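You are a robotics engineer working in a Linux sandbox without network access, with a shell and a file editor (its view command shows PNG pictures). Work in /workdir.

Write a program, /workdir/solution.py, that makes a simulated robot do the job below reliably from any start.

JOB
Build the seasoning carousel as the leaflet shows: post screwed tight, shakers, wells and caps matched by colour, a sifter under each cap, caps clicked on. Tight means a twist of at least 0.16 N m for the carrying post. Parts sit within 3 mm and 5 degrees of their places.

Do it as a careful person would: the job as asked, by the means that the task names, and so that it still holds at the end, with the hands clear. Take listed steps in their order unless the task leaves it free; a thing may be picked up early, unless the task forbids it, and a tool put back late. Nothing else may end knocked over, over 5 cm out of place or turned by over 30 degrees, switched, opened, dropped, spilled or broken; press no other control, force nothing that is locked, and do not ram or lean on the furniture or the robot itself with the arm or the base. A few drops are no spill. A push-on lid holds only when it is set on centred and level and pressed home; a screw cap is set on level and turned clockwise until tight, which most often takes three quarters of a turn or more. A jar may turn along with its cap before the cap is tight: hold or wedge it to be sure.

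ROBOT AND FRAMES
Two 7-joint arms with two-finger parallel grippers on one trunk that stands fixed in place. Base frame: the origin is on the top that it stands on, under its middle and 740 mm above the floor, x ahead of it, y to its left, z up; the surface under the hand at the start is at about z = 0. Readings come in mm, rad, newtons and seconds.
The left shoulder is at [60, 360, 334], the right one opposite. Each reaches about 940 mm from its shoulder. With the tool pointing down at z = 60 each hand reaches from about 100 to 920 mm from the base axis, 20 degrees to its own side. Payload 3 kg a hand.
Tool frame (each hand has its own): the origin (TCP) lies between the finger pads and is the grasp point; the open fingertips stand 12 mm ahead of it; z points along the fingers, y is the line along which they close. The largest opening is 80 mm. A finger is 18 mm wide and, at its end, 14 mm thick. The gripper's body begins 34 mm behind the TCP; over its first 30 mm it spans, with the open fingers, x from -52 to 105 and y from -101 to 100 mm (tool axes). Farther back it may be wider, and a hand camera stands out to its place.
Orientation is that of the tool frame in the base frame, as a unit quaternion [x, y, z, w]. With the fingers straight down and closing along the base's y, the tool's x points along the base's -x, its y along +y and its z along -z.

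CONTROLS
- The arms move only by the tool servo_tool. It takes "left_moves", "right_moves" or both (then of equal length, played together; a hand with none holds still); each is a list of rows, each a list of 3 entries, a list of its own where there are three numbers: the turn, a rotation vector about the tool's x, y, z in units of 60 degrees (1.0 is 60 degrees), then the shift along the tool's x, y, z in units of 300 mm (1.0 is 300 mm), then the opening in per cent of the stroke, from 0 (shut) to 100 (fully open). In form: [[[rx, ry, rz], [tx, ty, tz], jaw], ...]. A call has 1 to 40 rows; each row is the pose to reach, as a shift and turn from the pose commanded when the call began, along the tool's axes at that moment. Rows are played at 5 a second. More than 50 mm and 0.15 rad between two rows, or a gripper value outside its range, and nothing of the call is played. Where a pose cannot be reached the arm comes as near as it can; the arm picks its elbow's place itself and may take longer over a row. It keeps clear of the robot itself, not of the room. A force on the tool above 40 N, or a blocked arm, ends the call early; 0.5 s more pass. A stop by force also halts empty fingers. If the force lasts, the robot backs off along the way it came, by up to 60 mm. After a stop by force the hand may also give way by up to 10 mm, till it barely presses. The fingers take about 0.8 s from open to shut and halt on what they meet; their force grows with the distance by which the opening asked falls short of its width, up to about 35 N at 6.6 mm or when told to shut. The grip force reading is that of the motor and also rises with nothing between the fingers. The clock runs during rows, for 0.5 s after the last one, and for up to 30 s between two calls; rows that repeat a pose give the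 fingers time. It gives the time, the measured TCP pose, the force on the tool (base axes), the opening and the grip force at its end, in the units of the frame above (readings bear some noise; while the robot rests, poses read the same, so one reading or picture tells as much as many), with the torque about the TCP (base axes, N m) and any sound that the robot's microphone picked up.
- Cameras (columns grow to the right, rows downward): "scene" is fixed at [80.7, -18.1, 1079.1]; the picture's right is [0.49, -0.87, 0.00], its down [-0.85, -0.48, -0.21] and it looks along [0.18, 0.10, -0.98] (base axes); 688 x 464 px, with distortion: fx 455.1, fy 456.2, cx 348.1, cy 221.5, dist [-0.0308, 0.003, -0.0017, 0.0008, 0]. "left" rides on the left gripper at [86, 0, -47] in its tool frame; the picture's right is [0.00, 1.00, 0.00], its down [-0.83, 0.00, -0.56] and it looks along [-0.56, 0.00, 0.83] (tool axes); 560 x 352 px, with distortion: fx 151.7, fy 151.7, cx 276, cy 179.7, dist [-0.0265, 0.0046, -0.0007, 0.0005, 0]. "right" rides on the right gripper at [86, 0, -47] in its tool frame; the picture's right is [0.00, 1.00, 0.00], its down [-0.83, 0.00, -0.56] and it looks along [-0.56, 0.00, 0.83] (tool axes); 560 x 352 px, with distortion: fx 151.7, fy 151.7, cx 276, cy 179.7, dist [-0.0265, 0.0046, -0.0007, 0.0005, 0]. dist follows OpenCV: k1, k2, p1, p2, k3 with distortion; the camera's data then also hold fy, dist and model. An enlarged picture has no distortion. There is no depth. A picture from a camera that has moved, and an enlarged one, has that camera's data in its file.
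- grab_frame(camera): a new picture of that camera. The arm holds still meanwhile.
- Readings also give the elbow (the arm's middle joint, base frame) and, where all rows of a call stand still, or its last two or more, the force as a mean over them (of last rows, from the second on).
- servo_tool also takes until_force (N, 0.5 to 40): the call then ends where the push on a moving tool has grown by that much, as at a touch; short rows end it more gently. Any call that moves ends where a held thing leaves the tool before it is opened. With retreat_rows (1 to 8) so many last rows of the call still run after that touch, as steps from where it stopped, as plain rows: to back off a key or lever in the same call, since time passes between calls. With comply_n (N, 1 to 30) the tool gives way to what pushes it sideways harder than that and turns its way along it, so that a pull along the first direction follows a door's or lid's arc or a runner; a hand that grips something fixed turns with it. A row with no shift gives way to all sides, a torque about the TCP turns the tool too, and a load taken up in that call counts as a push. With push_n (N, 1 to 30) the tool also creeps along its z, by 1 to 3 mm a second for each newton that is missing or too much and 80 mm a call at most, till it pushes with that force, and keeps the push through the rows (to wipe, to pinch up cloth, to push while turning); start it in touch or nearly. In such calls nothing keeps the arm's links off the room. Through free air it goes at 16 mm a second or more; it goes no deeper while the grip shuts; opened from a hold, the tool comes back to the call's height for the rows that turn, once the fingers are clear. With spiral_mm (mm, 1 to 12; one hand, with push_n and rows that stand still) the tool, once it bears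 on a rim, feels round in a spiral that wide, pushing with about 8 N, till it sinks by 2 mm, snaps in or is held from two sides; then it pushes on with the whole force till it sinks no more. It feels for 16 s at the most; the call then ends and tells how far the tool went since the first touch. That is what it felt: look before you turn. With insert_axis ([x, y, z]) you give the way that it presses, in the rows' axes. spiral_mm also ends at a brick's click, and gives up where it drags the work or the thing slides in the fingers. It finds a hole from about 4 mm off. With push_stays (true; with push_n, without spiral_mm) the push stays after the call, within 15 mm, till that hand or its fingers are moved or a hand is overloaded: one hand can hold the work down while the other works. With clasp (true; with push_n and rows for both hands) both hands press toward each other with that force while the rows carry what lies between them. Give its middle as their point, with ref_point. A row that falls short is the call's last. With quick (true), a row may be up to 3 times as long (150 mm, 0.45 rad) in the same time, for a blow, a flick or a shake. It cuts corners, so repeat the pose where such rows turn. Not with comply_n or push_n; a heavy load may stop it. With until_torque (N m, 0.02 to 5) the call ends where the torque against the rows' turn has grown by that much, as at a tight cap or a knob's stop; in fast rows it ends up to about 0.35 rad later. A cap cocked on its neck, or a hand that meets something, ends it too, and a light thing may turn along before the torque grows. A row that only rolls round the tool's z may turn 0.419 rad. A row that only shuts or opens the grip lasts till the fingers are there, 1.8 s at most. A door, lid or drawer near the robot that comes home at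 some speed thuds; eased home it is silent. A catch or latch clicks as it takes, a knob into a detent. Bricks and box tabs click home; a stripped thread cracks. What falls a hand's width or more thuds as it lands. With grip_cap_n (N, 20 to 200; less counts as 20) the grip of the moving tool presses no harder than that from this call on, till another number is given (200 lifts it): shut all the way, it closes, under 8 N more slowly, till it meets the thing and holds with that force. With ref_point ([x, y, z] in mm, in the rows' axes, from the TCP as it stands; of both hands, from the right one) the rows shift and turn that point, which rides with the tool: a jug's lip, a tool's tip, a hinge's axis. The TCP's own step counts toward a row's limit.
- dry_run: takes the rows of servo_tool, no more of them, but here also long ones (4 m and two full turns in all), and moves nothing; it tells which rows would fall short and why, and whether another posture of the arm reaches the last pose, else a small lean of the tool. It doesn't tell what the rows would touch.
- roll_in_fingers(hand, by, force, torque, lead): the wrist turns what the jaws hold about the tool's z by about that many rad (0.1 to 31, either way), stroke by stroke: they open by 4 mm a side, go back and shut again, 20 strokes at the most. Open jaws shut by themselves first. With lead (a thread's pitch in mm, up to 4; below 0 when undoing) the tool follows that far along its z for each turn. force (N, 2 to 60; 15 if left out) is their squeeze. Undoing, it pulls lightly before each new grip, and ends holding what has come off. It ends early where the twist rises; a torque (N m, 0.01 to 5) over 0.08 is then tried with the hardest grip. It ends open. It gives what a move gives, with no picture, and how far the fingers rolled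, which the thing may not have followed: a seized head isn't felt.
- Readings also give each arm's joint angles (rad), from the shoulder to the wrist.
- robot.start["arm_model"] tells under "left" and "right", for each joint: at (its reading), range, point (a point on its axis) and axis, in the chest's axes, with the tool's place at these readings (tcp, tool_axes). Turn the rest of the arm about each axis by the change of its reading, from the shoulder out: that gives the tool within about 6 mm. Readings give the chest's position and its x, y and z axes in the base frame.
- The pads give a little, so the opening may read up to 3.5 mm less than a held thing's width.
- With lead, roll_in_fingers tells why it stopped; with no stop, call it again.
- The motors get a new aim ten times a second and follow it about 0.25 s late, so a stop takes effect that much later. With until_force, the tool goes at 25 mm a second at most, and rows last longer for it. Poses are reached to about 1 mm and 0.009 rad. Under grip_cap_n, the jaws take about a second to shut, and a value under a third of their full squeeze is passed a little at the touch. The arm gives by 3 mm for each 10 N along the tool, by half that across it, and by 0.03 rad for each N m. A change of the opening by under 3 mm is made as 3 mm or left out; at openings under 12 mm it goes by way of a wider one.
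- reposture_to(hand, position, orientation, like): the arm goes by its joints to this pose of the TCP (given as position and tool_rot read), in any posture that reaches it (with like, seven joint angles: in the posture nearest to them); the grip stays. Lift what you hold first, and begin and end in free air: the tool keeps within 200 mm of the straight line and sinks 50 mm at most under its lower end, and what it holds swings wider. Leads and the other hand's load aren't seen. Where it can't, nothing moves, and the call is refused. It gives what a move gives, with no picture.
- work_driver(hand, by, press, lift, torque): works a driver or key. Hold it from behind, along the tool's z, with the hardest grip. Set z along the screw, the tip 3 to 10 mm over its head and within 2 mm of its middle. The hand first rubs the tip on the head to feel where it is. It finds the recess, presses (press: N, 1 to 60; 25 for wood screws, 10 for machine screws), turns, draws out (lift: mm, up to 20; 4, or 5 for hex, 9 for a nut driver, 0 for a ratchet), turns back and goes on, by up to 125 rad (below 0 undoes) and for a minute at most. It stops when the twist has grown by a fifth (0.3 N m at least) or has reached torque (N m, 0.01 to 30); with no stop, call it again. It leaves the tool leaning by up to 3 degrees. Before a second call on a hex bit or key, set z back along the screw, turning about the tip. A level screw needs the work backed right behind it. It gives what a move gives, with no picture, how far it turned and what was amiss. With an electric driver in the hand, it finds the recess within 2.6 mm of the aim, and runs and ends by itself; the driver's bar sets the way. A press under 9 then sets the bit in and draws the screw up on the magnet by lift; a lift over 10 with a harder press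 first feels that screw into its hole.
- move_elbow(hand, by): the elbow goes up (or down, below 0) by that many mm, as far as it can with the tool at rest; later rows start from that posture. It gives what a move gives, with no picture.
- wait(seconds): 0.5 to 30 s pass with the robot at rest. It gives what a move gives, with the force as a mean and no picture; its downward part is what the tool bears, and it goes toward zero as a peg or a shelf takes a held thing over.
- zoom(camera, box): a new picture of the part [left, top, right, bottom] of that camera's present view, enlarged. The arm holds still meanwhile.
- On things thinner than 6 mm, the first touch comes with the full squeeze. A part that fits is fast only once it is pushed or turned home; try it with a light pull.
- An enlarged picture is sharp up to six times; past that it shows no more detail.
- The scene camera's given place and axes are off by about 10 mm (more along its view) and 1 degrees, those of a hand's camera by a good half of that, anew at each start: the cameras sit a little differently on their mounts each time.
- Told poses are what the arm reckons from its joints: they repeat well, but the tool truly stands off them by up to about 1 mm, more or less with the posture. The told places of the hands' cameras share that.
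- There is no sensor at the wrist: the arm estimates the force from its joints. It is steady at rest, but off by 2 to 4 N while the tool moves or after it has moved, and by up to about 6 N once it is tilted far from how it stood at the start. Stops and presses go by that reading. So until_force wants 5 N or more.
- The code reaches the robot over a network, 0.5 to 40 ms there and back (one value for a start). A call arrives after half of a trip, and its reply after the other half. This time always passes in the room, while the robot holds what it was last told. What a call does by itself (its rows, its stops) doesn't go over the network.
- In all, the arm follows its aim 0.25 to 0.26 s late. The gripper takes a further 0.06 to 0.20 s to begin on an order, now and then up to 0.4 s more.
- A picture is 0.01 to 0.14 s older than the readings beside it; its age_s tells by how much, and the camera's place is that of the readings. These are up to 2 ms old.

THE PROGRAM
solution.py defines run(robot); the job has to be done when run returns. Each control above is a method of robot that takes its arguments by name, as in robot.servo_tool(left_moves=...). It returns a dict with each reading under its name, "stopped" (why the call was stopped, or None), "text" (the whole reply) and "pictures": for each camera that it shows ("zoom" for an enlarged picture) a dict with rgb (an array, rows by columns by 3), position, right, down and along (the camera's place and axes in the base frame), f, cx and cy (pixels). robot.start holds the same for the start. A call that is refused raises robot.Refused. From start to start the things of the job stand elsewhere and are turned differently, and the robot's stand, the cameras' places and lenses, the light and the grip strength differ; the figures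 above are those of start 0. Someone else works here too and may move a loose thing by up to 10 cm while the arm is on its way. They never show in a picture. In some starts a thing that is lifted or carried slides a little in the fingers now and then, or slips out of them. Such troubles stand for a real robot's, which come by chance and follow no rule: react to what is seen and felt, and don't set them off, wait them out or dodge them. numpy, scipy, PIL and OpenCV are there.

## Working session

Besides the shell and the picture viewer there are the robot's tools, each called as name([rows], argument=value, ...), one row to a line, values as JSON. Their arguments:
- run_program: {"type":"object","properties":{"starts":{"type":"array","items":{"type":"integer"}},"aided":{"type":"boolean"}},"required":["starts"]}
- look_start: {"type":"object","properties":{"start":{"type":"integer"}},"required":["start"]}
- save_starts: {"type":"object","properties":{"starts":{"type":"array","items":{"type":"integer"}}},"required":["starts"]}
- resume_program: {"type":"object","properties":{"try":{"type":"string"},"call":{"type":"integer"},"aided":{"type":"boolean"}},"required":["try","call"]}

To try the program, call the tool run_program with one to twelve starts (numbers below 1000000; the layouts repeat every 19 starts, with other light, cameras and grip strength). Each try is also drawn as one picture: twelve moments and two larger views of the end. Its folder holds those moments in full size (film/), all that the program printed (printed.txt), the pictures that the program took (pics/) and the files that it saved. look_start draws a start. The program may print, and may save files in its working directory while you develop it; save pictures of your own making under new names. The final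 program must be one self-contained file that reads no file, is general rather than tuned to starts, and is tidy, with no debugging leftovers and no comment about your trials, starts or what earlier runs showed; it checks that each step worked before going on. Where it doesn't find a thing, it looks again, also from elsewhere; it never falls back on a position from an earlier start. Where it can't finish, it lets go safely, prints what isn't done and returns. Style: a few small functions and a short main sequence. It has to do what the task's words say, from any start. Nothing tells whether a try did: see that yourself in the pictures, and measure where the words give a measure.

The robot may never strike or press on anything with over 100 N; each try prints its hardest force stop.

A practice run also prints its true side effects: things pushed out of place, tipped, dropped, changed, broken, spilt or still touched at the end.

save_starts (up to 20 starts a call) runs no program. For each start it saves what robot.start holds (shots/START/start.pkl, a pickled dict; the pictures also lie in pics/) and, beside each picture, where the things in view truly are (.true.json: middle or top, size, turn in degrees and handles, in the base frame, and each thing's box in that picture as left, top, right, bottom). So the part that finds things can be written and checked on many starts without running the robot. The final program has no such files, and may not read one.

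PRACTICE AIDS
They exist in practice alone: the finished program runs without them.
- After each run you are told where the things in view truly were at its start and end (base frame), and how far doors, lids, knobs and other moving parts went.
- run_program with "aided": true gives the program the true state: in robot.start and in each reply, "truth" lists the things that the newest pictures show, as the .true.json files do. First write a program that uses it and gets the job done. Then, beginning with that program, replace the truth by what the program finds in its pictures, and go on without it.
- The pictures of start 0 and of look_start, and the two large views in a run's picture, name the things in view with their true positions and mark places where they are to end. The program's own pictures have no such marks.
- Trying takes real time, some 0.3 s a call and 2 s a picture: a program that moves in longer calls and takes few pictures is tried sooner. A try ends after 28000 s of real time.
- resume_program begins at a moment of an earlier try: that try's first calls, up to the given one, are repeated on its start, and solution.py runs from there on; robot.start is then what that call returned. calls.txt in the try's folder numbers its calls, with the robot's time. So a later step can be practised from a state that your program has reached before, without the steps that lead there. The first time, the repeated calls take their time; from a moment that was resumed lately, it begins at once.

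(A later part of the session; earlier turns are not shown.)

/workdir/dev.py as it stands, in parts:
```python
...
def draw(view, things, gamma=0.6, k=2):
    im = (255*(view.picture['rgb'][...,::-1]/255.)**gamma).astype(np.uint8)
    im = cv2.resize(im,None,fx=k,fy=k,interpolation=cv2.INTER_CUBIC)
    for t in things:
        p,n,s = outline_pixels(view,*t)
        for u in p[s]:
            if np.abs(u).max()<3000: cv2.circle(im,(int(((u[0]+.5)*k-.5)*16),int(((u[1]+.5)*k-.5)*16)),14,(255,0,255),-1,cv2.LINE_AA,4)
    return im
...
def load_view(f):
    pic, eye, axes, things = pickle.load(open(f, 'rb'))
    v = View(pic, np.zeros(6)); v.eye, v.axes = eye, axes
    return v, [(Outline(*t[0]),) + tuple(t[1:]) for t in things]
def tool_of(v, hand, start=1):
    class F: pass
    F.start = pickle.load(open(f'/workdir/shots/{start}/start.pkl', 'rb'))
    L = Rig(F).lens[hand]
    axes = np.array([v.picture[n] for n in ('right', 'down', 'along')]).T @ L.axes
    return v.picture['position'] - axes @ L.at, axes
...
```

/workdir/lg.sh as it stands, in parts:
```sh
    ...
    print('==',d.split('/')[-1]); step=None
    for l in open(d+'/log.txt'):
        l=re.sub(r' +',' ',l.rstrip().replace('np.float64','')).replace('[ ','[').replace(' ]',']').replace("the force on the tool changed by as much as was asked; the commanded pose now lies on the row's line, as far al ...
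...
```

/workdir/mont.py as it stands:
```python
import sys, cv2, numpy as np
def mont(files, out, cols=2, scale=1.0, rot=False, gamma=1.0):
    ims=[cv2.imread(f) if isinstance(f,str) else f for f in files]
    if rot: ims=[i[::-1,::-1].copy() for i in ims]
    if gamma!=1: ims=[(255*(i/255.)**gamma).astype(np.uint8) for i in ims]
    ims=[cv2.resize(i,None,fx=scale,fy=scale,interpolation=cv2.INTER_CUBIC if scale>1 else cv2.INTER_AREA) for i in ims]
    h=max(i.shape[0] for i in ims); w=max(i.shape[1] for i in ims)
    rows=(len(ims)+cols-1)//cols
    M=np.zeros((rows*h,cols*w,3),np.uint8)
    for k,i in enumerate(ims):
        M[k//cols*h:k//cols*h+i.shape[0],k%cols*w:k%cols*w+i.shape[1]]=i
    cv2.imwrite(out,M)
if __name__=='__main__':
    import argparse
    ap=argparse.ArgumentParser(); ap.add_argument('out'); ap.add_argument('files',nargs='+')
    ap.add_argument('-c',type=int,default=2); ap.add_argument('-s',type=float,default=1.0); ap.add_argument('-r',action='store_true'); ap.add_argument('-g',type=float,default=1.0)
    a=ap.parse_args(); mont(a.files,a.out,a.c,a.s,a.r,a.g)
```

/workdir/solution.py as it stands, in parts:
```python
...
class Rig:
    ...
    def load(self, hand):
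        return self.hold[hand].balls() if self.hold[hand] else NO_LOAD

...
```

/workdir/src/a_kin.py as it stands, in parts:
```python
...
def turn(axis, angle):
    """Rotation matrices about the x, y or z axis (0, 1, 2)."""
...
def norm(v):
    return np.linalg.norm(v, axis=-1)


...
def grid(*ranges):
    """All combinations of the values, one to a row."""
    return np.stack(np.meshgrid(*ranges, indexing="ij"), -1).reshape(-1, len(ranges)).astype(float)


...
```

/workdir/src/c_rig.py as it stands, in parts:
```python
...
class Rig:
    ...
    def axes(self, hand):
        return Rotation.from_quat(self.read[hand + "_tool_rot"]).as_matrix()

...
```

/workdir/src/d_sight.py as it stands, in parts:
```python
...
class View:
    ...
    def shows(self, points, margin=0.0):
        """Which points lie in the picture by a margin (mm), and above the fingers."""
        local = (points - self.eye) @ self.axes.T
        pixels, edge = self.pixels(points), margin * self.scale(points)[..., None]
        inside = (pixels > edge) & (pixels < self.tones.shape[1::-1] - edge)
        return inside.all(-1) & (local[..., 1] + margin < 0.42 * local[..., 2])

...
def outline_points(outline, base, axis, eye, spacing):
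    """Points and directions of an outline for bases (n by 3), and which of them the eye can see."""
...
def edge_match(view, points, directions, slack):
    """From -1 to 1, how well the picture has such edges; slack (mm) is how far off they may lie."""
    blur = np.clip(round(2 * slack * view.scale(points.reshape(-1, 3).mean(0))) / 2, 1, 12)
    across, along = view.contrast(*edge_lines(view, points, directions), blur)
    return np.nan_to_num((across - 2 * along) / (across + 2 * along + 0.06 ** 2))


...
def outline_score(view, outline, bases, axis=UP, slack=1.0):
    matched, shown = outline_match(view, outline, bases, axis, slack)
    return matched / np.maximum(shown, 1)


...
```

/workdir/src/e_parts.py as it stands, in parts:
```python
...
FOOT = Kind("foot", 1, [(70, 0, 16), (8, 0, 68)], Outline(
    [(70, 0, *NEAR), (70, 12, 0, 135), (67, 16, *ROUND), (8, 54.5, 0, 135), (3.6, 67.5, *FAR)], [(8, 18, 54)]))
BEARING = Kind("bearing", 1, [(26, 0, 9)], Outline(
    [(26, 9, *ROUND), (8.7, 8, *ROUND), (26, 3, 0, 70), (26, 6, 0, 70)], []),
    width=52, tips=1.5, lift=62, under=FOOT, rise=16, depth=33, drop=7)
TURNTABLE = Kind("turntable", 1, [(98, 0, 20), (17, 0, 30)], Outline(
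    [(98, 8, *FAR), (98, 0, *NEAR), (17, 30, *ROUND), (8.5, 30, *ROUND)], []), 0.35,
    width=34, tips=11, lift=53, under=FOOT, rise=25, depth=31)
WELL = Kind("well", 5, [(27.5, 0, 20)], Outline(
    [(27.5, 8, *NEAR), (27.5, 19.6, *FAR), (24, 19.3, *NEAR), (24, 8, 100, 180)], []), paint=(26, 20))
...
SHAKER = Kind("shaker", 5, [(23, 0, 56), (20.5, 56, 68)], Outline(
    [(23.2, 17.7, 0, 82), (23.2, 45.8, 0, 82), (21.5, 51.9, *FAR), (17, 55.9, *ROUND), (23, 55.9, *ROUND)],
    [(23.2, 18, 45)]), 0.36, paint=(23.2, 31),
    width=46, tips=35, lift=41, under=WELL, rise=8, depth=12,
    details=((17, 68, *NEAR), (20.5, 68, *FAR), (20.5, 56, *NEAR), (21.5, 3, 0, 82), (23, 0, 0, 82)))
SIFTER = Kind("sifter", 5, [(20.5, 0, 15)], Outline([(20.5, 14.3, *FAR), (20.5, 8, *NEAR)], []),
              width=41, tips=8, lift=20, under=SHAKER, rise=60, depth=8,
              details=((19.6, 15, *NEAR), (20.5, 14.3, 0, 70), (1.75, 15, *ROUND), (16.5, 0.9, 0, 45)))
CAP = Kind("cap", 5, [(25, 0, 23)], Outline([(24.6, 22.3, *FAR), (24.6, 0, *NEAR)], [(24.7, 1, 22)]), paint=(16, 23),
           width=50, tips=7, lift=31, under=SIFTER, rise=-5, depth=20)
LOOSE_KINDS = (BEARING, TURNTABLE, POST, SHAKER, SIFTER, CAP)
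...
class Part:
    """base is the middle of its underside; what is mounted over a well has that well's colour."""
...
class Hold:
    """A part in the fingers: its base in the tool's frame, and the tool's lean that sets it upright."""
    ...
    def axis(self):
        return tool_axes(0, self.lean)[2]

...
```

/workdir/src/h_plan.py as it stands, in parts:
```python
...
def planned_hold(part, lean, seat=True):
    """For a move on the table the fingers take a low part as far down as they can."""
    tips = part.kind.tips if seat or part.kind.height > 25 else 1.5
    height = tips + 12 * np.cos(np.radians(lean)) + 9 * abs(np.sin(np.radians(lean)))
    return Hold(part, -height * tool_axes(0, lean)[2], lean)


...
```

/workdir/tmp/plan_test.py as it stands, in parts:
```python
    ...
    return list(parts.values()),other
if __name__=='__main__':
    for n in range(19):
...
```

```bash
cd /workdir && ./lg.sh 020 170 | head -230
```

```text
== 020_start1
87 STEP 0 bearing
103 SURVEY 18
119 hold bearing [7.2 0. -4.7 -9.8] at [327.2 -231. 157.5] q 0.35 #4
121 lower [-0.8 0.6 36.8] w 49.8
123 hold bearing [-6.1 -0.1 5.7 -16.2] at [302.2 -212.1 52.6] q 0.61 #5
124 servo_tool right {'push_n': 8, 'spiral_mm': 3, } [298.6 -208.4 33.2] F [-0.4 1.4 -0.1] T [-0.16 0.05 0.09] w 49.8 the right tool went since the first touch: [-2.8, 2.5, -
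127 hold bearing [0.2 -0.1 -2.1 11.1] at [299.9 -210.1 25.1] q 0.66 #6
132 STEP 1 turntable
150 hold sifter [-4.1 -0.1 1.1 2.8] at [418.8 148.1 94.4] q 0.44 #10
189 STEP 2 post
209 lower [0.8 0.3 11.1] w 32.0
210 roll fingers rolled: 17.802 | strokes: 7
211 roll fingers rolled: 9.495 | strokes: 6 | stopped: the twist at the wrist rose to the torque asked for
213 hold post [-1.8 -0. 5.4 0.6] at [300.1 -210. 56.1] q 0.55 #21
254 STEP 4 shaker yellow
275 hold yellow shaker [-0.1 0.8 5.7 -9.3] at [325.2 -286.4 141.] q 0.27 #33
277 lower [-0.2 0.7 -1.6] w 45.2
279 hold yellow shaker [0.6 -0. -2.4 4.8] at [311.7 -276.6 33.] q 0.29 #34
284 STEP 5 shaker red
300 hold red shaker [0.2 0.7 4. -8.6] at [382.2 -212. 143.1] q 0.30 #39
304 hold red shaker [1.5 -0.5 -2.5 3.2] at [368.3 -217.4 33.4] q 0.38 #40
309 STEP 6 shaker black
317 !! locate black shaker [285.86 82.22 0.] q 0.10 #43
318 !! fit_part the black shaker is not where it was
335 SURVEY 12
356 hold black shaker [0.9 0.2 2.6 -4.4] at [323.3 -130.8 144.] q 0.36 #47
358 lower [0.8 -0.3 -2.2] w 45.2
360 hold black shaker [0.1 0. -0.2 -0.1] at [328.8 -148.5 30.7] q 0.35 #48
365 STEP 7 shaker green
382 hold green shaker [-1.1 -0.7 2.5 -4.9] at [235.3 -157.1 144.5] q 0.29 #53
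384 lower [0.3 -0.1 -2.3] w 45.2
386 hold green shaker [2.4 0.9 0.7 -3.4] at [250.3 -163.6 29.1] q 0.29 #54
536 STEP 13 cap blue
537 PLAN blue cap [159. -567. 0.] -> [243. -242. 88.] None 4.8s
560 PLAN blue cap [339. -468. 0.] -> [243. -242. 88.] left 30 cost 5.4 6.9s
586 lower [0.2 -0.3 2.4] w 48.8
588 hold blue cap [-0.8 -0. 0.2 3.8] at [243.6 -243. 89.9] q 0.54 #94
589 push 0 [-0.2 -0.4 -0.3] [-1.5 -0.1 5.9] 48.8
590 push 1 [-0.2 -0.3 -0.4] [-1.8 -0.7 7.7] 48.8
591 push 2 [-0.7 -0.6 -1.] [-2. -0.7 9.9] 48.8
592 push 3 [-1. -0.9 -1.3] [-2.4 -0.6 11.4] 48.8
593 push 4 [-0.9 -1.3 -1.8] [-3.3 -0.6 14.2] 48.8
594 push 5 [-1.2 -2. -2.4] [-2.6 -0.3 16.2] 48.8
595 push 6 [-1.3 -1.9 -2.5] [-3. -0.8 18.7] 48.8
596 servo_tool left {} [242.1 -244.5 109.1] F [-2.9 -0.8 21.7] T [0.1 -0.31 -0.46] w 48.8 heard: snap
596 push 7 [-1.5 -2. -3.3] [-2.9 -0.8 21.7] 48.8 heard: snap
597 push 8 [-1.5 -2.2 -3.3] [-2.6 -0.3 22.7] 48.8
598 push 9 [-1.3 -2.8 -3.6] [-2.7 0.8 27.1] 48.8
599 push 10 [-1.3 -3. -3.7] [-3.1 0.1 29.2] 48.8
600 push 11 [-1.2 -3.3 -3.9] [-3.1 0.5 31.5] 48.8
608 !! fit_part the blue cap does not sit in its seat
608 ^^^^^^^^^^^^^^^^^^^^^^^^^^^^^^
<run_path>.Trouble: the blue cap does not sit in its seat
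== 020_start2
84 STEP 0 bearing
100 SURVEY 18
121 hold bearing [6.7 -0.1 -3.7 -9.7] at [297. -211.6 30.4] q 0.40 #5
122 servo_tool right {'push_n': 8, 'spiral_mm': 3, } [297. -211.9 31.4] F [-3.6 7.4 8.4] T [-0.01 -0.12 -0.09] w 49.8 the right tool went since the first touch: [-3.5, -1.4, 
125 hold bearing [-2.5 0.1 -0.5 2.] at [295.1 -212.4 21.1] q 0.36 #6
130 !! fit_part the bearing does not sit in its seat
131 PLAN bearing [298. -212. 16.] -> [300. -210. 23.] left 30 cost 3.9 4.0s
150 hold bearing [-0.8 0.3 0.4 4.3] at [295.7 -247.9 149.1] q 0.59 #11
154 hold bearing [-2.1 -0.3 0.6 8.8] at [297.1 -212.5 21.5] q 0.39 #12
212 STEP 2 post
233 lower [0.2 0.7 5.6] w 32.1
234 roll fingers rolled: 17.802 | strokes: 7
235 roll fingers rolled: 7.226 | strokes: 6 | stopped: the twist at the wrist rose to the torque asked for
308 STEP 5 shaker red
324 servo_tool left {} [380.5 -60.4 92.3] F [1.3 -0.7 -0.5] T [0.14 0.06 -0.34] w 23.5 stopped in row 1 (left hand): the held thing left the tool; the commanded pose is now t
325 !! fit_part the red shaker is not held
342 SURVEY 13
360 hold red shaker [-0.7 0.3 4.2 -5.3] at [374.4 -177.8 142.4] q 0.33 #47
362 lower [-0.8 -0.8 5.8] w 45.8
364 hold red shaker [1.8 -0.2 -1.5 -0.1] at [358.7 -182.3 40.] q 0.32 #48
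365 servo_tool left {'push_n': 8, 'spiral_mm': 3, } [359.6 -180.3 80.5] F [-1.9 -4.6 8.1] T [0.15 0.03 -0.17] w 45.6 the left tool went since the first touch: [-2.9, 1.4, -2.
368 hold red shaker [1.2 0. 0.7 -4.9] at [357. -181.9 27.8] q 0.29 #49
399 STEP 7 shaker green
419 hold green shaker [-1.1 0.6 4.6 -5.7] at [214.2 -197.2 142.5] q 0.23 #60
421 lower [0.9 -0.6 6.7] w 45.5
423 hold green shaker [0.6 -0. -0.8 0.8] at [230.9 -199.3 40.2] q 0.23 #61
424 servo_tool left {'push_n': 8, 'spiral_mm': 3, } [227. -199.6 80.5] F [9.8 -4.3 8.3] T [0.17 0.16 -0.25] w 45.4 the left tool went since the first touch: [2.3, -1.1, -3.3]
427 hold green shaker [2.7 -0.4 -1.9 -2.5] at [229.9 -199.6 29.5] q 0.34 #62
433 STEP 8 sifter blue
450 hold sifter [-6.5 1. 3.5 3.8] at [267.4 -276.8 184.4] q 0.44 #67
452 lower [0. -0.6 4.2] w 39.5
454 hold sifter [-3. -0.6 1.8 1.5] at [266.6 -273.9 95.1] q 0.34 #68
459 loc sifter [267.7 -268.3 93.] d [0.8 2.2 -0.] q 0.31 #69
459 STEP 9 sifter yellow
478 hold sifter [-6.3 0.1 2.9 4.1] at [345.7 -264.8 185.2] q 0.33 #73
480 lower [1.2 -0.9 4.4] w 39.8
482 hold sifter [4.4 0. -2.1 -2.9] at [343.2 -253.6 99.9] q 0.60 #74
483 servo_tool left {'push_n': 8, 'spiral_mm': 3, } [346.2 -257. 112.6] F [0.7 0.2 1.7] T [0.01 0.06 -0.26] w 39.8 the left tool went since the first touch: [2.1, -2.6, -7.7]
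492 !! fit_part the sifter does not sit in its seat
508 hold sifter [-2.4 0.3 -0.8 -0.2] at [341. -280. 185.6] q 0.67 #80
517 STEP 10 sifter red
539 hold sifter [8.7 0. -3.8 -6.6] at [351.2 -181.3 100.5] q 0.46 #87
540 servo_tool left {'push_n': 8, 'spiral_mm': 3, } [358.4 -177.9 114.3] F [-1.3 -1. 9.3] T [0.22 0.12 -0.1] w 39.3 the left tool went since the first touch: [1.8, 0.3, -1.1]
543 hold sifter [-6.7 0. 3.5 2.3] at [357.6 -177.5 92.6] q 0.72 #88
575 STEP 12 sifter green
576 PLAN sifter [109. 213. 0.] -> [231. -204. 93.] left -15 cost 3.9 5.7s
583 servo_tool left {'until_force': 12.0} [115.2 210.8 64.3] F [1.5 -2.1 0.7] T [0.22 0.05 -0.31] w 51.0 left hand out of reach, approached as far as the arm can: row 11 (row
584 !! fit_part the left hand fell short
585 PLAN sifter [110. 213. 0.] -> [231. -204. 93.] left -15 cost 3.6 4.9s
589 servo_tool left {'until_force': 12.0} [115.7 211.1 63.2] F [1.8 -0.5 1.3] T [0.02 0.07 -0.3] w 51.0 left hand out of reach, approached as far as the arm can: row 12 (row 
590 !! fit_part the left hand fell short
591 PLAN sifter [110. 213. 0.] -> [231. -204. 93.] left -15 cost 3.6 5.8s
595 servo_tool left {'until_force': 12.0} [116.2 211.1 63.4] F [1. -1.1 2.5] T [-0.09 0.1 -0.36] w 51.0 left hand out of reach, approached as far as the arm can: row 12 (row 
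596 !! fit_part the left hand fell short
596 ~^^^^^^^^^
<run_path>.Trouble: the left hand fell short
== 020_start3
87 STEP 0 bearing
104 SURVEY 18
120 hold bearing [5.8 -0.3 -4.3 -7.2] at [330.5 173.2 156.1] q 0.31 #4
122 lower [0.5 0.1 37.5] w 51.3
124 hold bearing [-3.6 0.6 3.6 -16.9] at [303.2 190.1 56.6] q 0.75 #5
125 servo_tool right {'push_n': 8, 'spiral_mm': 3, } [301.4 188.7 63.6] F [-0.9 0.9 -0.3] T [-0.13 -0.07 -0.16] w 51.3 the right tool went since the first touch: [-1.3, -1.1,
128 hold bearing [2.6 0. -1.6 -13.4] at [300.3 189.8 51.2] q 0.92 #6
144 STEP 1 turntable
158 hold turntable [-0.2 0.2 0.3 -0.9] at [300.9 190.2 152.5] q 0.29 #13
167 STEP 2 post
185 lower [-0.8 0.3 5.3] w 31.5
186 roll fingers rolled: 16.93 | strokes: 6
187 roll fingers rolled: 8.308 | strokes: 5 | stopped: the twist at the wrist rose to the torque asked for
189 hold post [-4.3 -0.4 0.8 1.] at [299.2 189.6 55.8] q 0.44 #20
194 STEP 3 shaker blue
219 hold blue shaker [-9.1 1.6 9.8 8.7] at [251.1 134.8 139.2] q 0.17 #26
219 !! fit_part the blue shaker lies askew in the fingers
223 hold blue shaker [-0.6 -0.4 7.2 -10.9] at [376.9 -1. 106.8] q 0.23 #27
225 !! lower the blue shaker is not held
226 !! fit_part the blue shaker is not held
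275 SURVEY 14
275 !! fit_part no shaker was found
275 our)
<run_path>.Lost: no shaker was found
== 020_start4
86 STEP 0 bearing
102 SURVEY 18
118 hold bearing [5.9 -0.8 -3.4 -8.3] at [329.5 172. 155.6] q 0.37 #4
120 lower [-0.6 0. 31.7] w 50.9
122 hold bearing [-7.5 0.1 3.3 -15.4] at [303.4 187.3 48.9] q 0.26 #5
123 servo_tool right {'push_n': 8, 'spiral_mm': 3, } [300.3 189.6 65.5] F [1. 1. 1.4] T [0.08 0.09 0.07] w 50.9 the right tool went since the first touch: [-0.1, -0.2, -0.1] 
126 hold bearing [6.4 1.9 -1. -14.5] at [299.5 191.6 52.1] q 0.52 #6
133 hold bearing [-8.4 -2.2 6. 1.6] at [332.7 170.3 144.7] q 0.31 #8
135 lower [0.9 -0.6 33.5] w 49.8
137 hold bearing [2.9 -0.2 8.3 5.8] at [297.2 189.8 48.] q 0.19 #9
139 !! fit_part the bearing lies askew in the fingers
139 !! fit_part no clear way for the right arm
139 !! fit_part no clear way for the right arm
139 n put_down
<run_path>.Trouble: no clear way for the right arm
```

View /workdir/runs/020_start1/film.png

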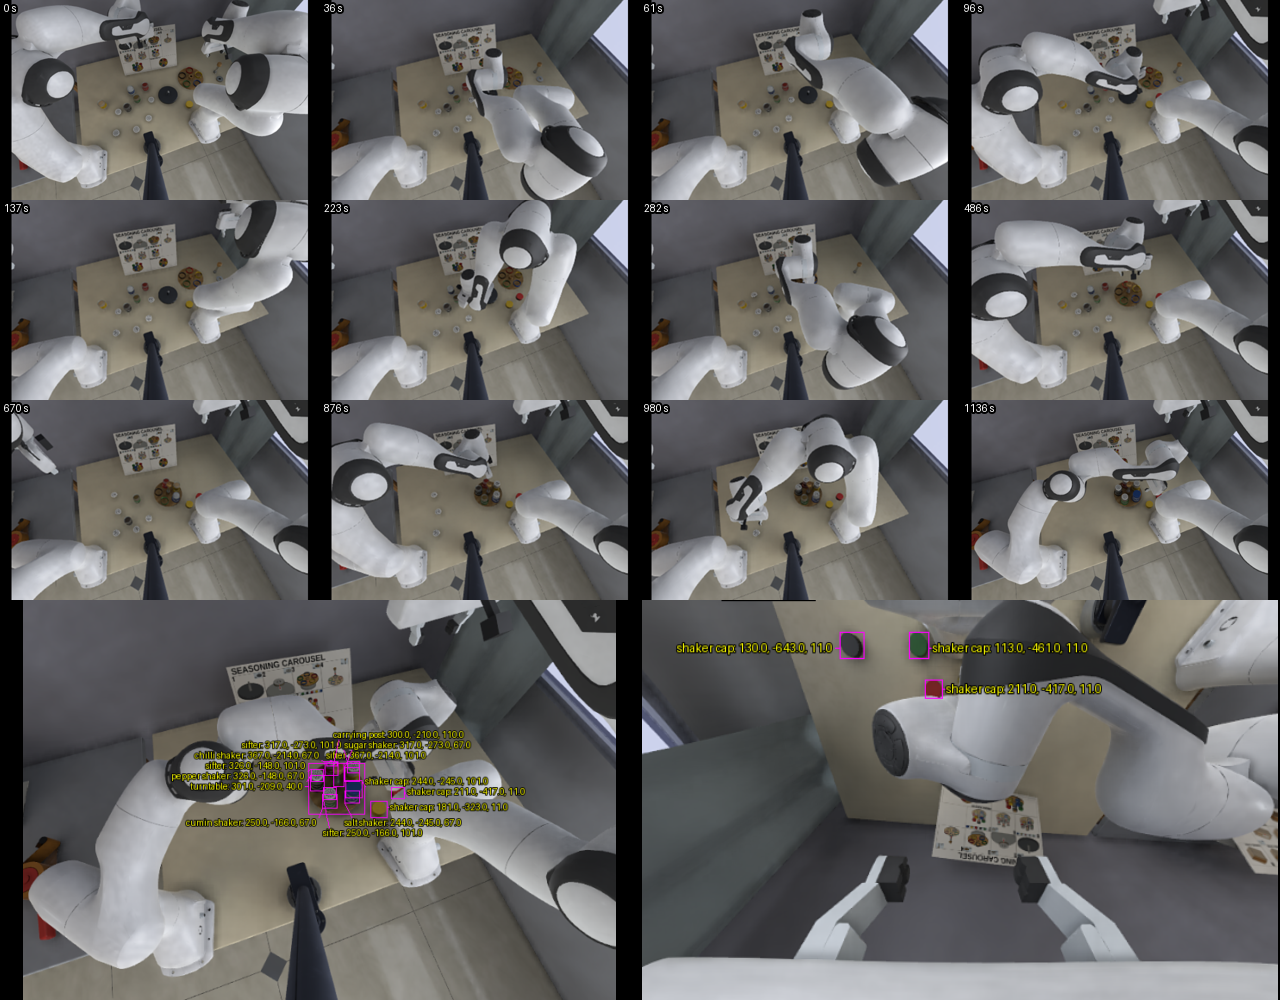

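```bash
cd /workdir && cat > tmp/holdset.py <<'E'
import re,glob,pickle,sys
from dev import *
KINDS={k.name:k for k in (FOOT,WELL)+LOOSE_KINDS}
def holdset(pattern):
    out=[]
    for d in sorted(glob.glob('runs/'+pattern)):
        start=int(d.split('start')[1]); plan=None; nth=0
        for l in open(d+'/log.txt'):
            m=re.search(r'PLAN (.*?) \[.*-> \[(.*?)\] (left|right) (-?\d+)',l)
            if m: plan=(m.group(1).split()[-1],float(m.group(2).split()[2])>0,m.group(3),int(m.group(4))); nth=0
            m=re.search(r' hold (.*?) \[.*#(\d+)',l)
            if m:
                f=glob.glob(d+'/ov/%03d_*.pkl'%int(m.group(2)))[0]
                v,_=load_view(f); kind=KINDS[m.group(1).split()[-1]]
                assert kind.name==plan[0]
                h=planned_hold(Part(kind,np.zeros(3)),plan[3],plan[1])
                p,a=tool_of(v,plan[2],start%19)
                out.append(dict(tag='%s#%s'%(d[5:].replace('_start','s'),m.group(2)),view=v,hold=h,point=p,axes=a,nth=nth)); nth+=1
    return out
def show(e,h=None,k=1,txt=''):
    h=h or e['hold']
    im=draw(e['view'],[(h.part.kind.close_outline,e['point']+e['axes']@h.base,e['axes']@h.axis())],k=k)
    cv2.putText(im,'%s %s %d n%d %s'%(e['tag'],h.part.kind.name,e['hold'].lean,e['nth'],txt),(4,14),0,.5,(0,255,255)); return im
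E
cat > tmp/t1.py <<'E'
import sys; sys.path[:0]=['.','tmp']
from holdset import *
S=holdset('020*')
print(len(S))
for kind in LOOSE_KINDS:
    print(kind.name)
    for e in S:
        h=e['hold']
        if h.part.kind is not kind: continue
        sc=outline_score(e['view'],kind.close_outline,(e['point']+e['axes']@h.base)[None],e['axes']@h.axis(),0.6)[0]
        e['sc']=sc
    print('  ',' '.join('%s/%d/%d:%.2f'%(e['tag'][3:],e['hold'].lean,e['nth'],e['sc']) for e in S if e['hold'].part.kind is kind))
mont([show(e) for e in S if e['hold'].part.kind is BEARING and e['nth']==0]+[show(e) for e in S if e['hold'].part.kind is SHAKER and e['nth']==0][:7],'tmp/m.png',3,0.9)
E
python tmp/t1.py
```

```text
82
bearing
   s1#4/30/0:0.74 s1#5/30/1:0.15 s1#6/30/2:0.16 s2#4/30/0:0.82 s2#5/30/1:0.49 s2#6/30/2:0.05 s2#11/30/0:0.79 s2#12/30/1:0.49 s3#4/30/0:0.52 s3#5/30/1:0.28 s3#6/30/2:0.17 s3#8/30/3:0.12 s3#9/30/4:-0.03 s4#4/30/0:0.86 s4#5/30/1:0.11 s4#6/30/2:0.12 s4#8/30/3:0.04 s4#9/30/4:0.36
turntable
   s1#14/0/0:0.51 s1#15/0/1:0.35 s2#20/0/0:0.46 s2#21/0/1:0.38 s3#13/0/0:0.49 s3#14/0/1:0.44
post
   s1#20/0/0:0.55 s1#21/0/1:0.23 s2#26/0/0:0.51 s2#27/0/1:0.70 s3#19/0/0:0.66 s3#20/0/1:0.64
shaker
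   s1#27/0/0:0.52 s1#28/0/1:0.47 s1#33/-15/0:0.49 s1#34/-15/1:0.40 s1#39/-15/0:0.48 s1#40/-15/1:0.37 s1#47/-15/0:0.47 s1#48/-15/1:0.42 s1#53/-15/0:0.40 s1#54/-15/1:0.37 s2#16/0/0:0.58 s2#33/0/0:0.44 s2#34/0/1:0.48 s2#39/30/0:0.62 s2#40/30/1:0.68 s2#47/-15/0:0.41 s2#48/-15/1:0.39 s2#49/-15/2:0.07 s2#54/0/0:0.50 s2#55/0/1:0.50 s2#60/-15/0:0.42 s2#61/-15/1:0.38 s2#62/-15/2:0.16 s3#26/-15/0:0.29 s3#27/-15/1:0.46
sifter
   s1#10/0/0:0.38 s1#59/-15/0:0.18 s1#60/-15/1:0.18 s1#65/-15/0:0.54 s1#66/-15/1:0.56 s1#71/30/0:0.83 s1#72/30/1:0.82 s1#77/30/0:0.81 s1#78/30/1:0.73 s1#83/30/0:0.79 s1#84/30/1:0.81 s2#67/0/0:0.54 s2#68/0/1:0.59 s2#73/0/0:0.51 s2#74/0/1:0.54 s2#75/0/2:0.49 s2#80/15/0:0.03 s2#81/15/1:0.12 s2#86/30/0:0.78 s2#87/30/1:0.70 s2#88/30/2:0.61 s2#93/30/0:0.75 s2#94/30/1:0.72
cap
   s1#88/15/0:0.57 s1#93/30/0:0.81 s1#94/30/1:0.69 s1#95/30/2:0.75
```

View /workdir/tmp/m.png

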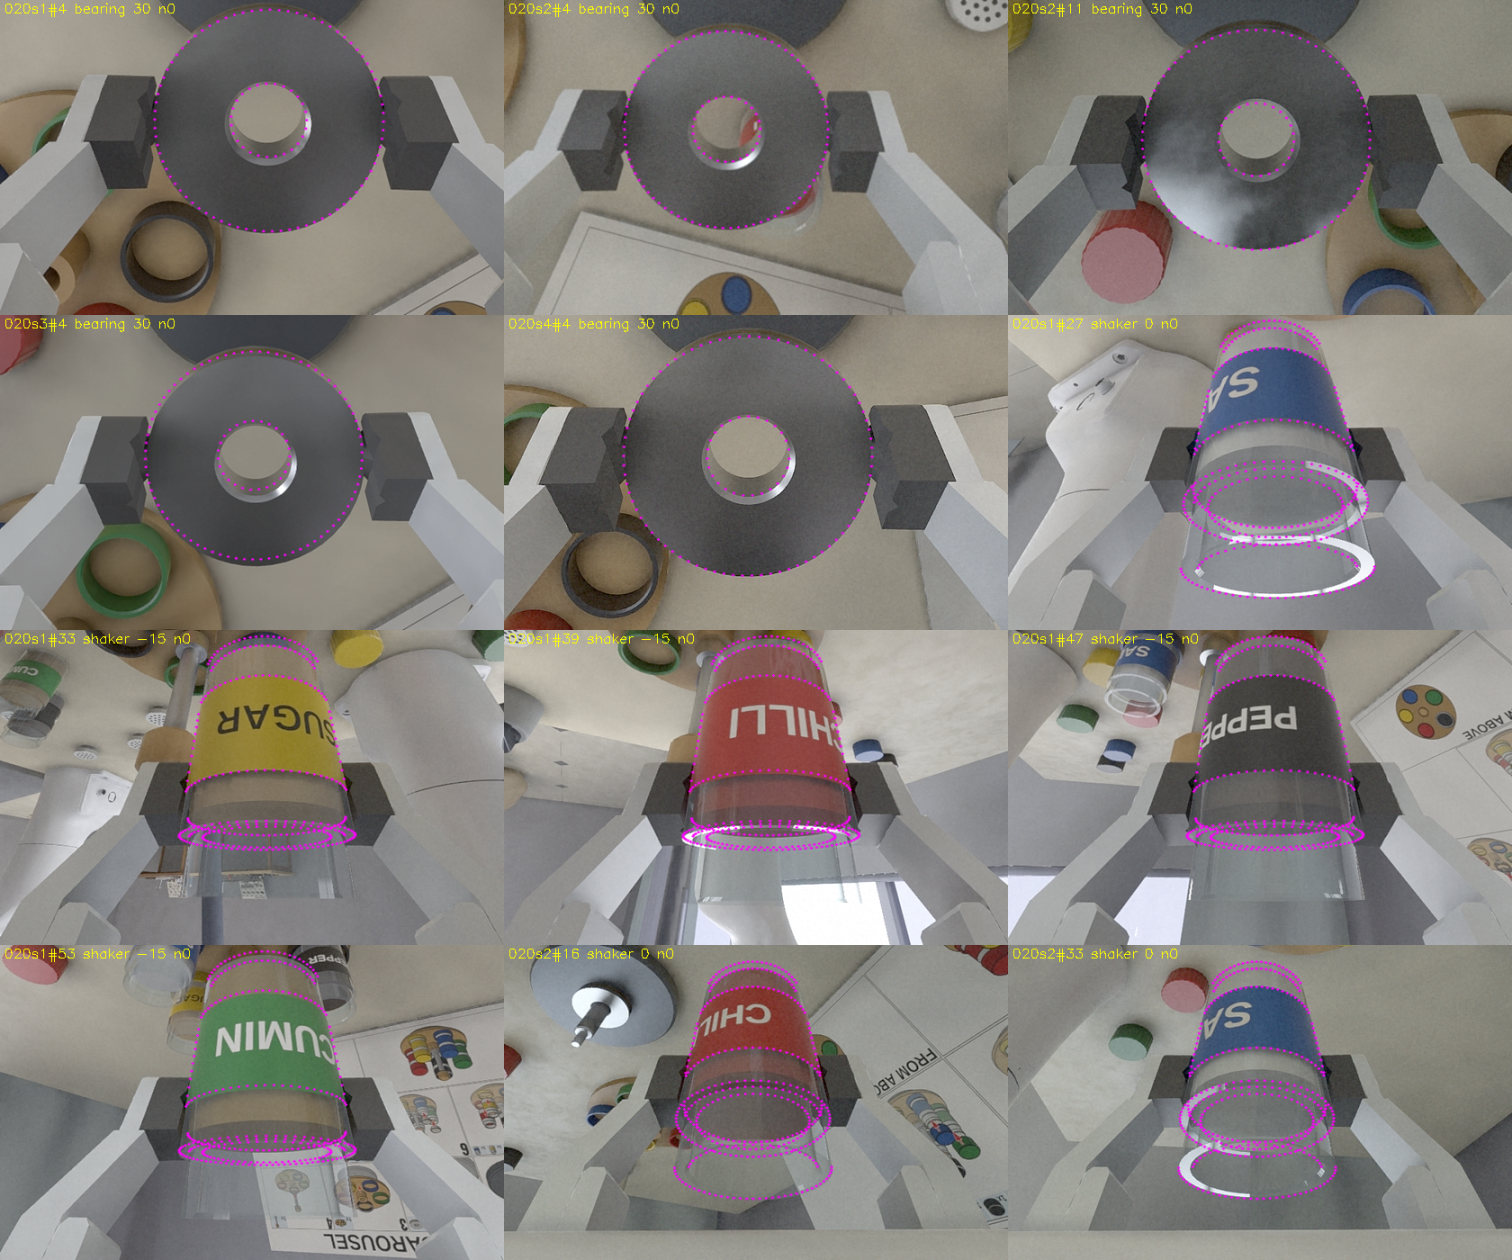

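```bash
cd /workdir && cat > tmp/t2.py <<'E'
import sys; sys.path[:0]=['.','tmp']
from holdset import *
S={e['tag'][3:]:e for e in holdset('020*')}
mont([show(S[t]) for t in sys.argv[1].split()],'tmp/m.png',3,0.9)
E
python tmp/t2.py "s3#26 s3#27 s1#10 s1#59 s1#65 s1#71 s2#67 s2#73 s2#80 s1#88 s1#93 s1#21"
```

```text
(no output)
```

View /workdir/tmp/m.png

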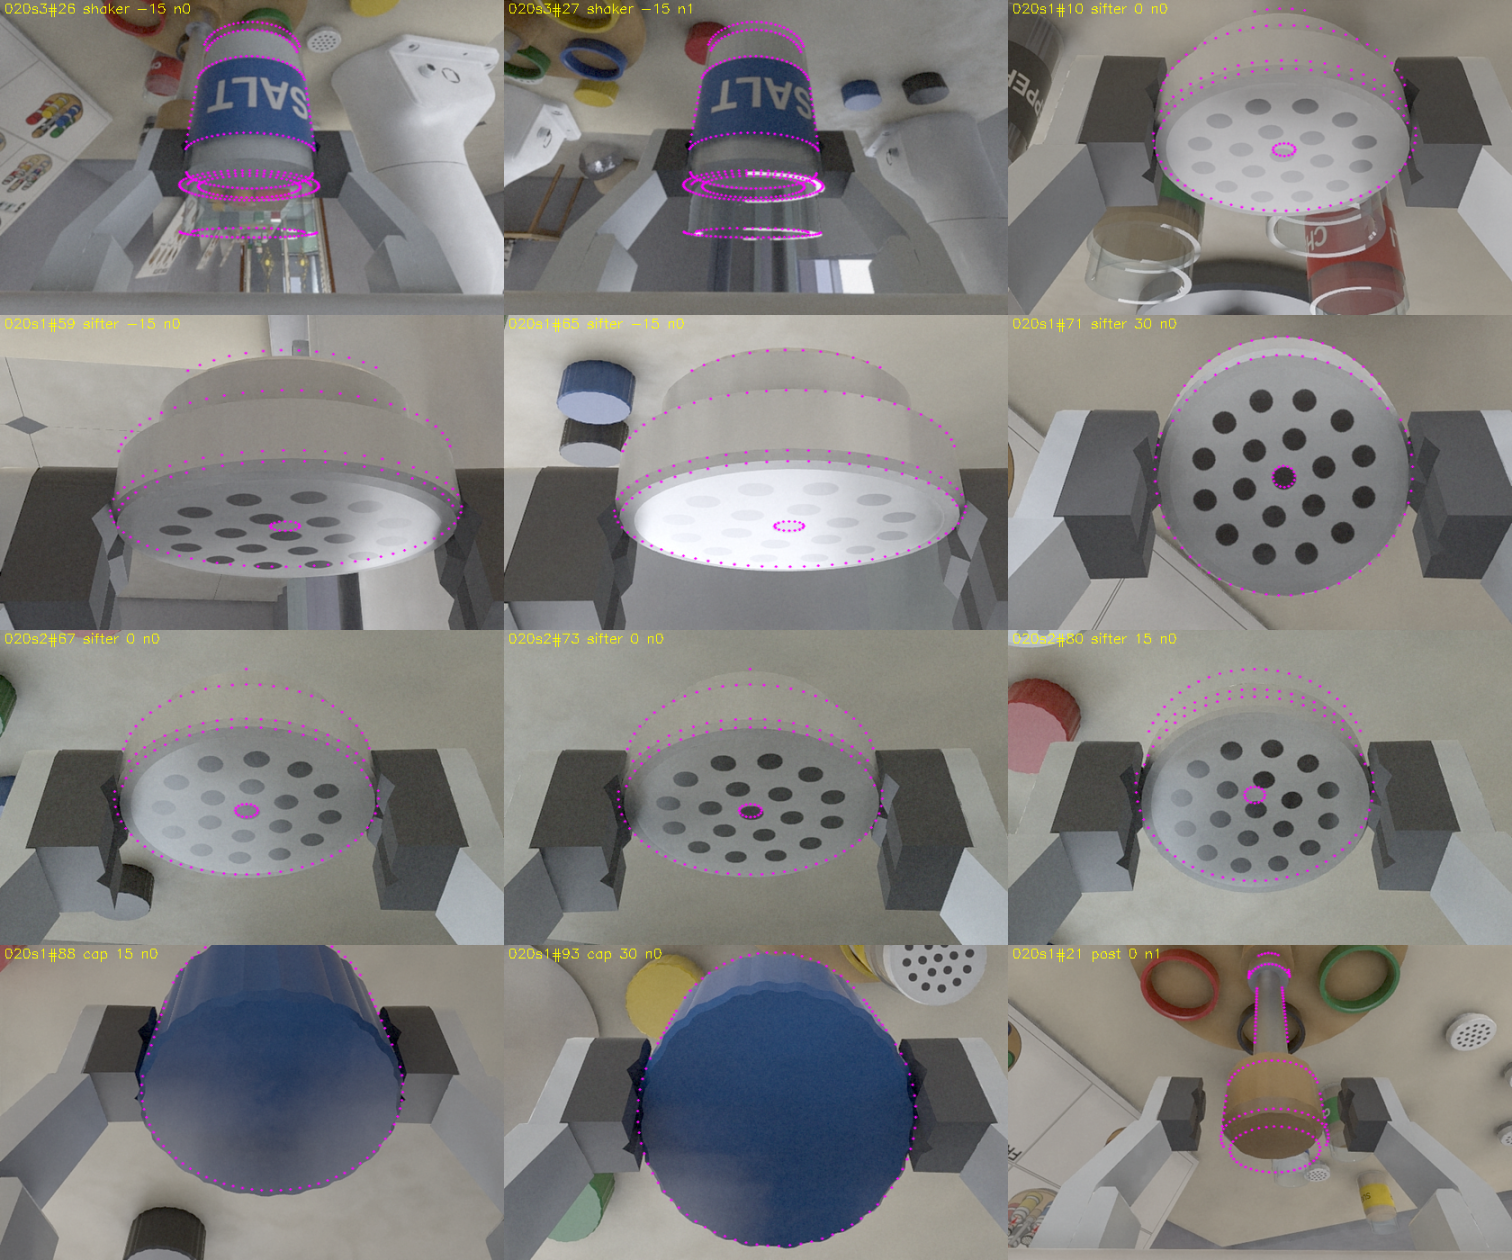

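```bash
cd /workdir && python -c "
import json,glob
f=sorted(glob.glob('shots/1/pics/*.true.json'))[0]
d=json.load(open(f)); print(type(d)); 
for t in (d if isinstance(d,list) else d.get('things',d))[:6]: print(t)
"; cat runs/020_start1/printed.txt | cut -c1-1500 | head -30; grep -l truth runs/*/solution.py | head; 
```

```text
<class 'dict'>
{'name': 'thrust bearing', 'centre': [301.0, -636.0, 5.0], 'size': [52.0, 52.0, 9.0], 'yaw': -70.0, 'tilt': 0, 'foot_top_z': [0.0, 9.0]}
{'name': 'turntable', 'centre': [380.0, -425.0, 15.0], 'size': [196.0, 196.0, 30.0], 'yaw': -70.0, 'tilt': 0, 'foot_top_z': [0.0, 30.0], 'box': [-18, -5, 127, 76]}
{'name': 'salt shaker', 'centre': [406.0, 31.0, 34.0], 'size': [46.0, 46.0, 68.0], 'yaw': -76.0, 'tilt': 0, 'foot_top_z': [0.0, 68.0], 'box': [346, -1, 405, 40]}
{'name': 'sifter', 'centre': [300.0, -86.0, 8.0], 'size': [41.0, 41.0, 15.0], 'yaw': -66.0, 'tilt': 0, 'foot_top_z': [0.0, 15.0]}
{'name': 'sugar shaker', 'centre': [361.0, 238.0, 34.0], 'size': [46.0, 46.0, 68.0], 'yaw': -125.0, 'tilt': 0, 'foot_top_z': [0.0, 68.0]}
{'name': 'sifter', 'centre': [178.0, -30.0, 8.0], 'size': [41.0, 41.0, 15.0], 'yaw': -106.0, 'tilt': 0, 'foot_top_z': [0.0, 15.0]}
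failed
runs/008_start0/solution.py
runs/008_start1/solution.py
runs/009_start0/solution.py
runs/009_start1/solution.py
runs/009_start13/solution.py
runs/009_start3/solution.py
runs/009_start6/solution.py
runs/009_start9/solution.py
runs/010_start1/solution.py
runs/013_start0/solution.py
```

```bash
cd /workdir && cat > tmp/t3.py <<'E'
import sys; sys.path[:0]=['.','tmp']
from holdset import *
S=[e for e in holdset('020*') if e['nth']==0 or (e['nth']==1 and e['hold'].part.kind in (SIFTER,SHAKER,CAP,TURNTABLE))]
def fit2(view, hold, point, axes, pen):
    kind=hold.part.kind
    eye=(view.eye-point)@axes
    points,directions,shown=outline_points(kind.close_outline,hold.base[None],hold.axis(),eye,3.0)
    pivot=hold.base+(kind.tips+8)*hold.axis()
    points,directions=points[shown]-pivot,directions[shown]
    ok=view.shows(point+(points+pivot)@axes.T+0,0)|True
    up=hold.axis(); fwd=np.cross([0,1,0],up); frame=np.array([fwd,[0,1,0],up])
    def best(changes,slack):
        r=turn(1,np.radians(changes[:,3]))
        p=pivot+changes[:,None,:3]@frame+points@r.swapaxes(1,2)
        sc=edge_match(view,point+p@axes.T,directions@r.swapaxes(1,2)@axes.T,slack).mean(1)
        sc=sc-norm(changes*pen)
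        return changes[sc.argmax()],sc.max()
    c,_=best(grid(np.arange(-6,6.1,1.5),[0],np.arange(-12,6.1,1.5),np.arange(-12,12.1,3)),1.0)
    c,s=best(c+grid(np.arange(-1.5,1.6,.5),np.arange(-1,1.1,.5),np.arange(-1.5,1.6,.5),np.arange(-3,3.1,1.5)),0.5)
    lean=hold.lean+c[3]
    r=turn(1,np.radians(c[3]))
    new_up=r@up
    lean=np.degrees(np.arctan2(new_up[0],-new_up[2]))
    assert abs(Hold(None,None,lean).axis()-new_up).max()<1e-6,(Hold(None,None,lean).axis(),new_up)
    return Hold(hold.part,pivot+c[:3]@frame-(kind.tips+8)*new_up,lean),s
def perturb(h,dx,dz,dt):
    up=h.axis(); fwd=np.cross([0,1,0],up); m=h.part.kind.tips+8
    piv=h.base+m*up+dx*fwd+dz*up
    g=Hold(h.part,None,h.lean+dt); g.base=piv-m*g.axis(); return g
def err(h,t):
    up=t.axis(); fwd=np.cross([0,1,0],up); d=h.base-t.base
    return np.array([d@fwd,d[1],d@up,h.lean-t.lean])
if __name__=='__main__':
  for pen in ([.02,.02,.01,.008],[.035,.03,.015,.012]):
    print('pen',pen)
    for pert in [(0,0,0),(0,3,0),(0,7,0),(3,0,0),(0,0,6),(-2,4,-5)]:
        out=[]
        for kind in LOOSE_KINDS:
            E=np.array([err(fit2(e['view'],perturb(e['hold'],*pert),e['point'],e['axes'],np.array(pen))[0],e['hold']) for e in S if e['hold'].part.kind is kind])
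            a=np.abs(E); out.append('%s %s/%s'%(kind.name[:3],' '.join('%.1f'%x for x in np.median(a,0)[[0,2,3]]),' '.join('%.1f'%x for x in a.max(0)[[0,2,3]])))
        print(pert,' | '.join(out))
E
time python tmp/t3.py
```

```text
pen [0.02, 0.02, 0.01, 0.008]
(0, 0, 0) bea 1.0 0.5 1.5/1.7 1.5 3.0 | tur 0.2 0.0 0.0/0.5 0.5 1.5 | pos 0.5 0.5 0.0/1.5 1.0 1.5 | sha 0.5 0.5 0.0/4.5 3.4 10.5 | sif 0.9 0.5 0.0/3.0 1.5 1.5 | cap 0.5 0.5 1.5/1.4 1.0 1.5
(0, 3, 0) bea 1.0 1.5 3.0/1.7 1.5 4.5 | tur 0.5 0.5 0.0/0.5 0.5 1.5 | pos 0.5 1.0 0.0/1.0 1.0 0.0 | sha 0.6 1.0 1.5/4.5 3.4 10.5 | sif 0.9 0.5 1.5/3.0 1.5 1.5 | cap 0.5 0.5 1.5/1.4 1.0 1.5
(0, 7, 0) bea 1.0 1.9 3.0/2.7 2.0 6.0 | tur 0.5 0.5 0.0/0.5 0.5 1.5 | pos 0.5 1.0 0.0/1.0 1.0 0.0 | sha 0.6 1.0 1.5/4.3 3.4 10.5 | sif 1.0 0.5 1.5/4.9 2.0 3.0 | cap 1.0 1.5 0.0/1.8 1.5 3.0
(3, 0, 0) bea 1.2 1.5 1.5/2.5 1.5 4.5 | tur 0.5 0.5 1.5/0.5 0.5 1.5 | pos 0.5 0.5 1.5/0.5 2.0 1.5 | sha 1.5 1.9 4.5/11.2 6.0 12.0 | sif 1.9 1.0 1.5/4.3 3.0 3.0 | cap 1.4 0.5 1.5/1.9 1.5 1.5
(0, 0, 6) bea 1.4 1.4 4.5/2.4 1.9 6.0 | tur 0.1 0.5 0.0/0.5 0.5 1.5 | pos 0.9 0.9 0.0/1.1 1.0 1.5 | sha 1.0 0.5 1.5/10.4 7.2 9.0 | sif 2.1 1.4 3.0/5.4 2.9 4.5 | cap 1.2 0.5 4.5/1.8 1.4 4.5
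(-2, 4, -5) bea 0.4 1.2 1.0/1.4 2.8 3.5 | tur 0.0 0.3 0.5/0.5 0.3 0.5 | pos 0.2 0.7 0.5/0.4 0.8 0.5 | sha 0.7 1.9 5.0/4.8 2.9 11.0 | sif 0.9 0.7 1.0/4.3 5.6 5.0 | cap 1.0 0.8 2.0/1.4 1.8 5.0
pen [0.035, 0.03, 0.015, 0.012]
(0, 0, 0) bea 0.7 0.5 1.5/1.7 1.5 3.0 | tur 0.0 0.0 0.0/0.0 0.5 0.0 | pos 0.0 1.0 0.0/0.5 1.0 0.0 | sha 0.0 0.5 0.0/4.5 2.9 6.0 | sif 0.5 0.5 0.0/3.0 1.0 1.5 | cap 0.5 0.5 0.0/0.5 0.5 1.5
(0, 3, 0) bea 0.5 1.5 0.0/1.0 1.5 3.0 | tur 0.2 0.2 0.0/0.5 0.5 0.0 | pos 0.5 1.0 0.0/0.5 1.0 0.0 | sha 0.5 0.5 0.0/4.5 3.4 6.0 | sif 0.9 0.5 1.5/3.0 1.5 1.5 | cap 0.5 0.0 0.0/0.5 0.5 1.5
(0, 7, 0) bea 0.7 0.5 1.5/1.7 2.0 3.0 | tur 0.5 0.5 0.0/0.5 0.5 1.5 | pos 0.5 1.0 0.0/0.5 1.0 0.0 | sha 0.6 1.0 1.5/3.0 3.4 6.0 | sif 0.5 0.5 0.0/4.3 3.0 3.0 | cap 1.0 0.5 0.0/1.4 1.5 1.5
(3, 0, 0) bea 1.2 1.5 1.5/2.5 2.0 4.5 | tur 0.3 0.5 1.5/0.5 0.5 1.5 | pos 0.5 0.5 1.5/2.5 2.0 1.5 | sha 0.9 1.0 1.5/3.0 3.4 6.0 | sif 1.9 1.5 1.5/4.3 3.0 3.0 | cap 1.4 0.5 1.5/1.9 1.5 1.5
(0, 0, 6) bea 1.4 1.4 6.0/2.1 1.9 6.0 | tur 0.1 0.3 0.0/0.5 0.5 0.0 | pos 0.4 0.9 0.0/1.1 1.0 0.0 | sha 1.0 0.5 1.5/9.6 7.2 12.0 | sif 2.0 1.0 3.0/4.0 2.4 4.5 | cap 1.2 0.5 4.5/1.8 1.4 6.0
(-2, 4, -5) bea 1.5 2.9 5.0/2.3 4.9 5.0 | tur 0.2 0.3 0.5/0.5 0.9 1.0 | pos 1.5 1.4 0.5/1.7 1.4 0.5 | sha 0.7 1.4 3.5/7.8 2.9 11.0 | sif 1.6 2.4 3.5/4.3 5.6 5.0 | cap 0.9 0.3 2.0/2.1 2.4 3.5
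real	0m51.211s
user	0m48.418s
sys	0m3.822s
```

```bash
cd /workdir && grep -n "out of reach" runs/020_start2/log.txt | cut -c1-700; sed -n '578,590p' runs/020_start2/calls.txt | cut -c1-420; cat tmp/plan_test.py
```

```text
157: 583  1148     servo_tool left {'until_force': 12.0} [115.2 210.8  64.3] F [ 1.5 -2.1  0.7] T [ 0.22  0.05 -0.31] w 51.0 left hand out of reach, approached as far as the arm can: row 11 (row 11: the arm would meet the robot's body; short by 3.0 mm and 0.0 rad)
161: 589  1161     servo_tool left {'until_force': 12.0} [115.7 211.1  63.2] F [ 1.8 -0.5  1.3] T [ 0.02  0.07 -0.3 ] w 51.0 left hand out of reach, approached as far as the arm can: row 12 (row 12: the arm would meet the robot's body; short by 7.0 mm and 0.0 rad)
165: 595  1175     servo_tool left {'until_force': 12.0} [116.2 211.1  63.4] F [ 1.  -1.1  2.5] T [-0.09  0.1  -0.36] w 51.0 left hand out of reach, approached as far as the arm can: row 12 (row 12: the arm would meet the robot's body; short by 7.0 mm and 0.0 rad)
578 1140.6 s reposture_to
579 1142.4 s reposture_to
580 1144.4 s reposture_to
581 1145.5 s wait
582 1145.5 s zoom
583 1148.3 s servo_tool
584 1149.7 s servo_tool
585 1151.2 s servo_tool
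586 1156.9 s reposture_to
587 1157.9 s wait
588 1158.0 s zoom
589 1161.0 s servo_tool
590 1162.3 s servo_tool
exec(open('dev.py').read())
class Fake:
    Refused=Exception
    def __init__(s,n): s.start=pickle.load(open(f'shots/{n}/start.pkl','rb'))
KN={'thrust bearing':BEARING,'carrying post':POST,'shaker cap':CAP,'sifter':SIFTER,'turntable':TURNTABLE}
def layout(n):
    parts={}; other={}
    for f in glob.glob(f'shots/{n}/pics/*.true.json'):
        d=json.load(open(f)); d=d if isinstance(d,list) else d.get('things',d)
        for t in d:
            c=t.get('centre') or t.get('middle')
            k=KN.get(t['name'],SHAKER if t['name'].endswith('shaker') else None)
            if k: parts[tuple(c)]=Part(k,np.array([*c[:2],0.]))
            else: other[t['name']]=t
    return list(parts.values()),other
if __name__=='__main__':
    for n in range(19):
        p,o=layout(n); print(n,len(p),{k:(v.get('centre'),v.get('yaw')) for k,v in o.items() if 'foot' in k or 'leaf' in k})
```

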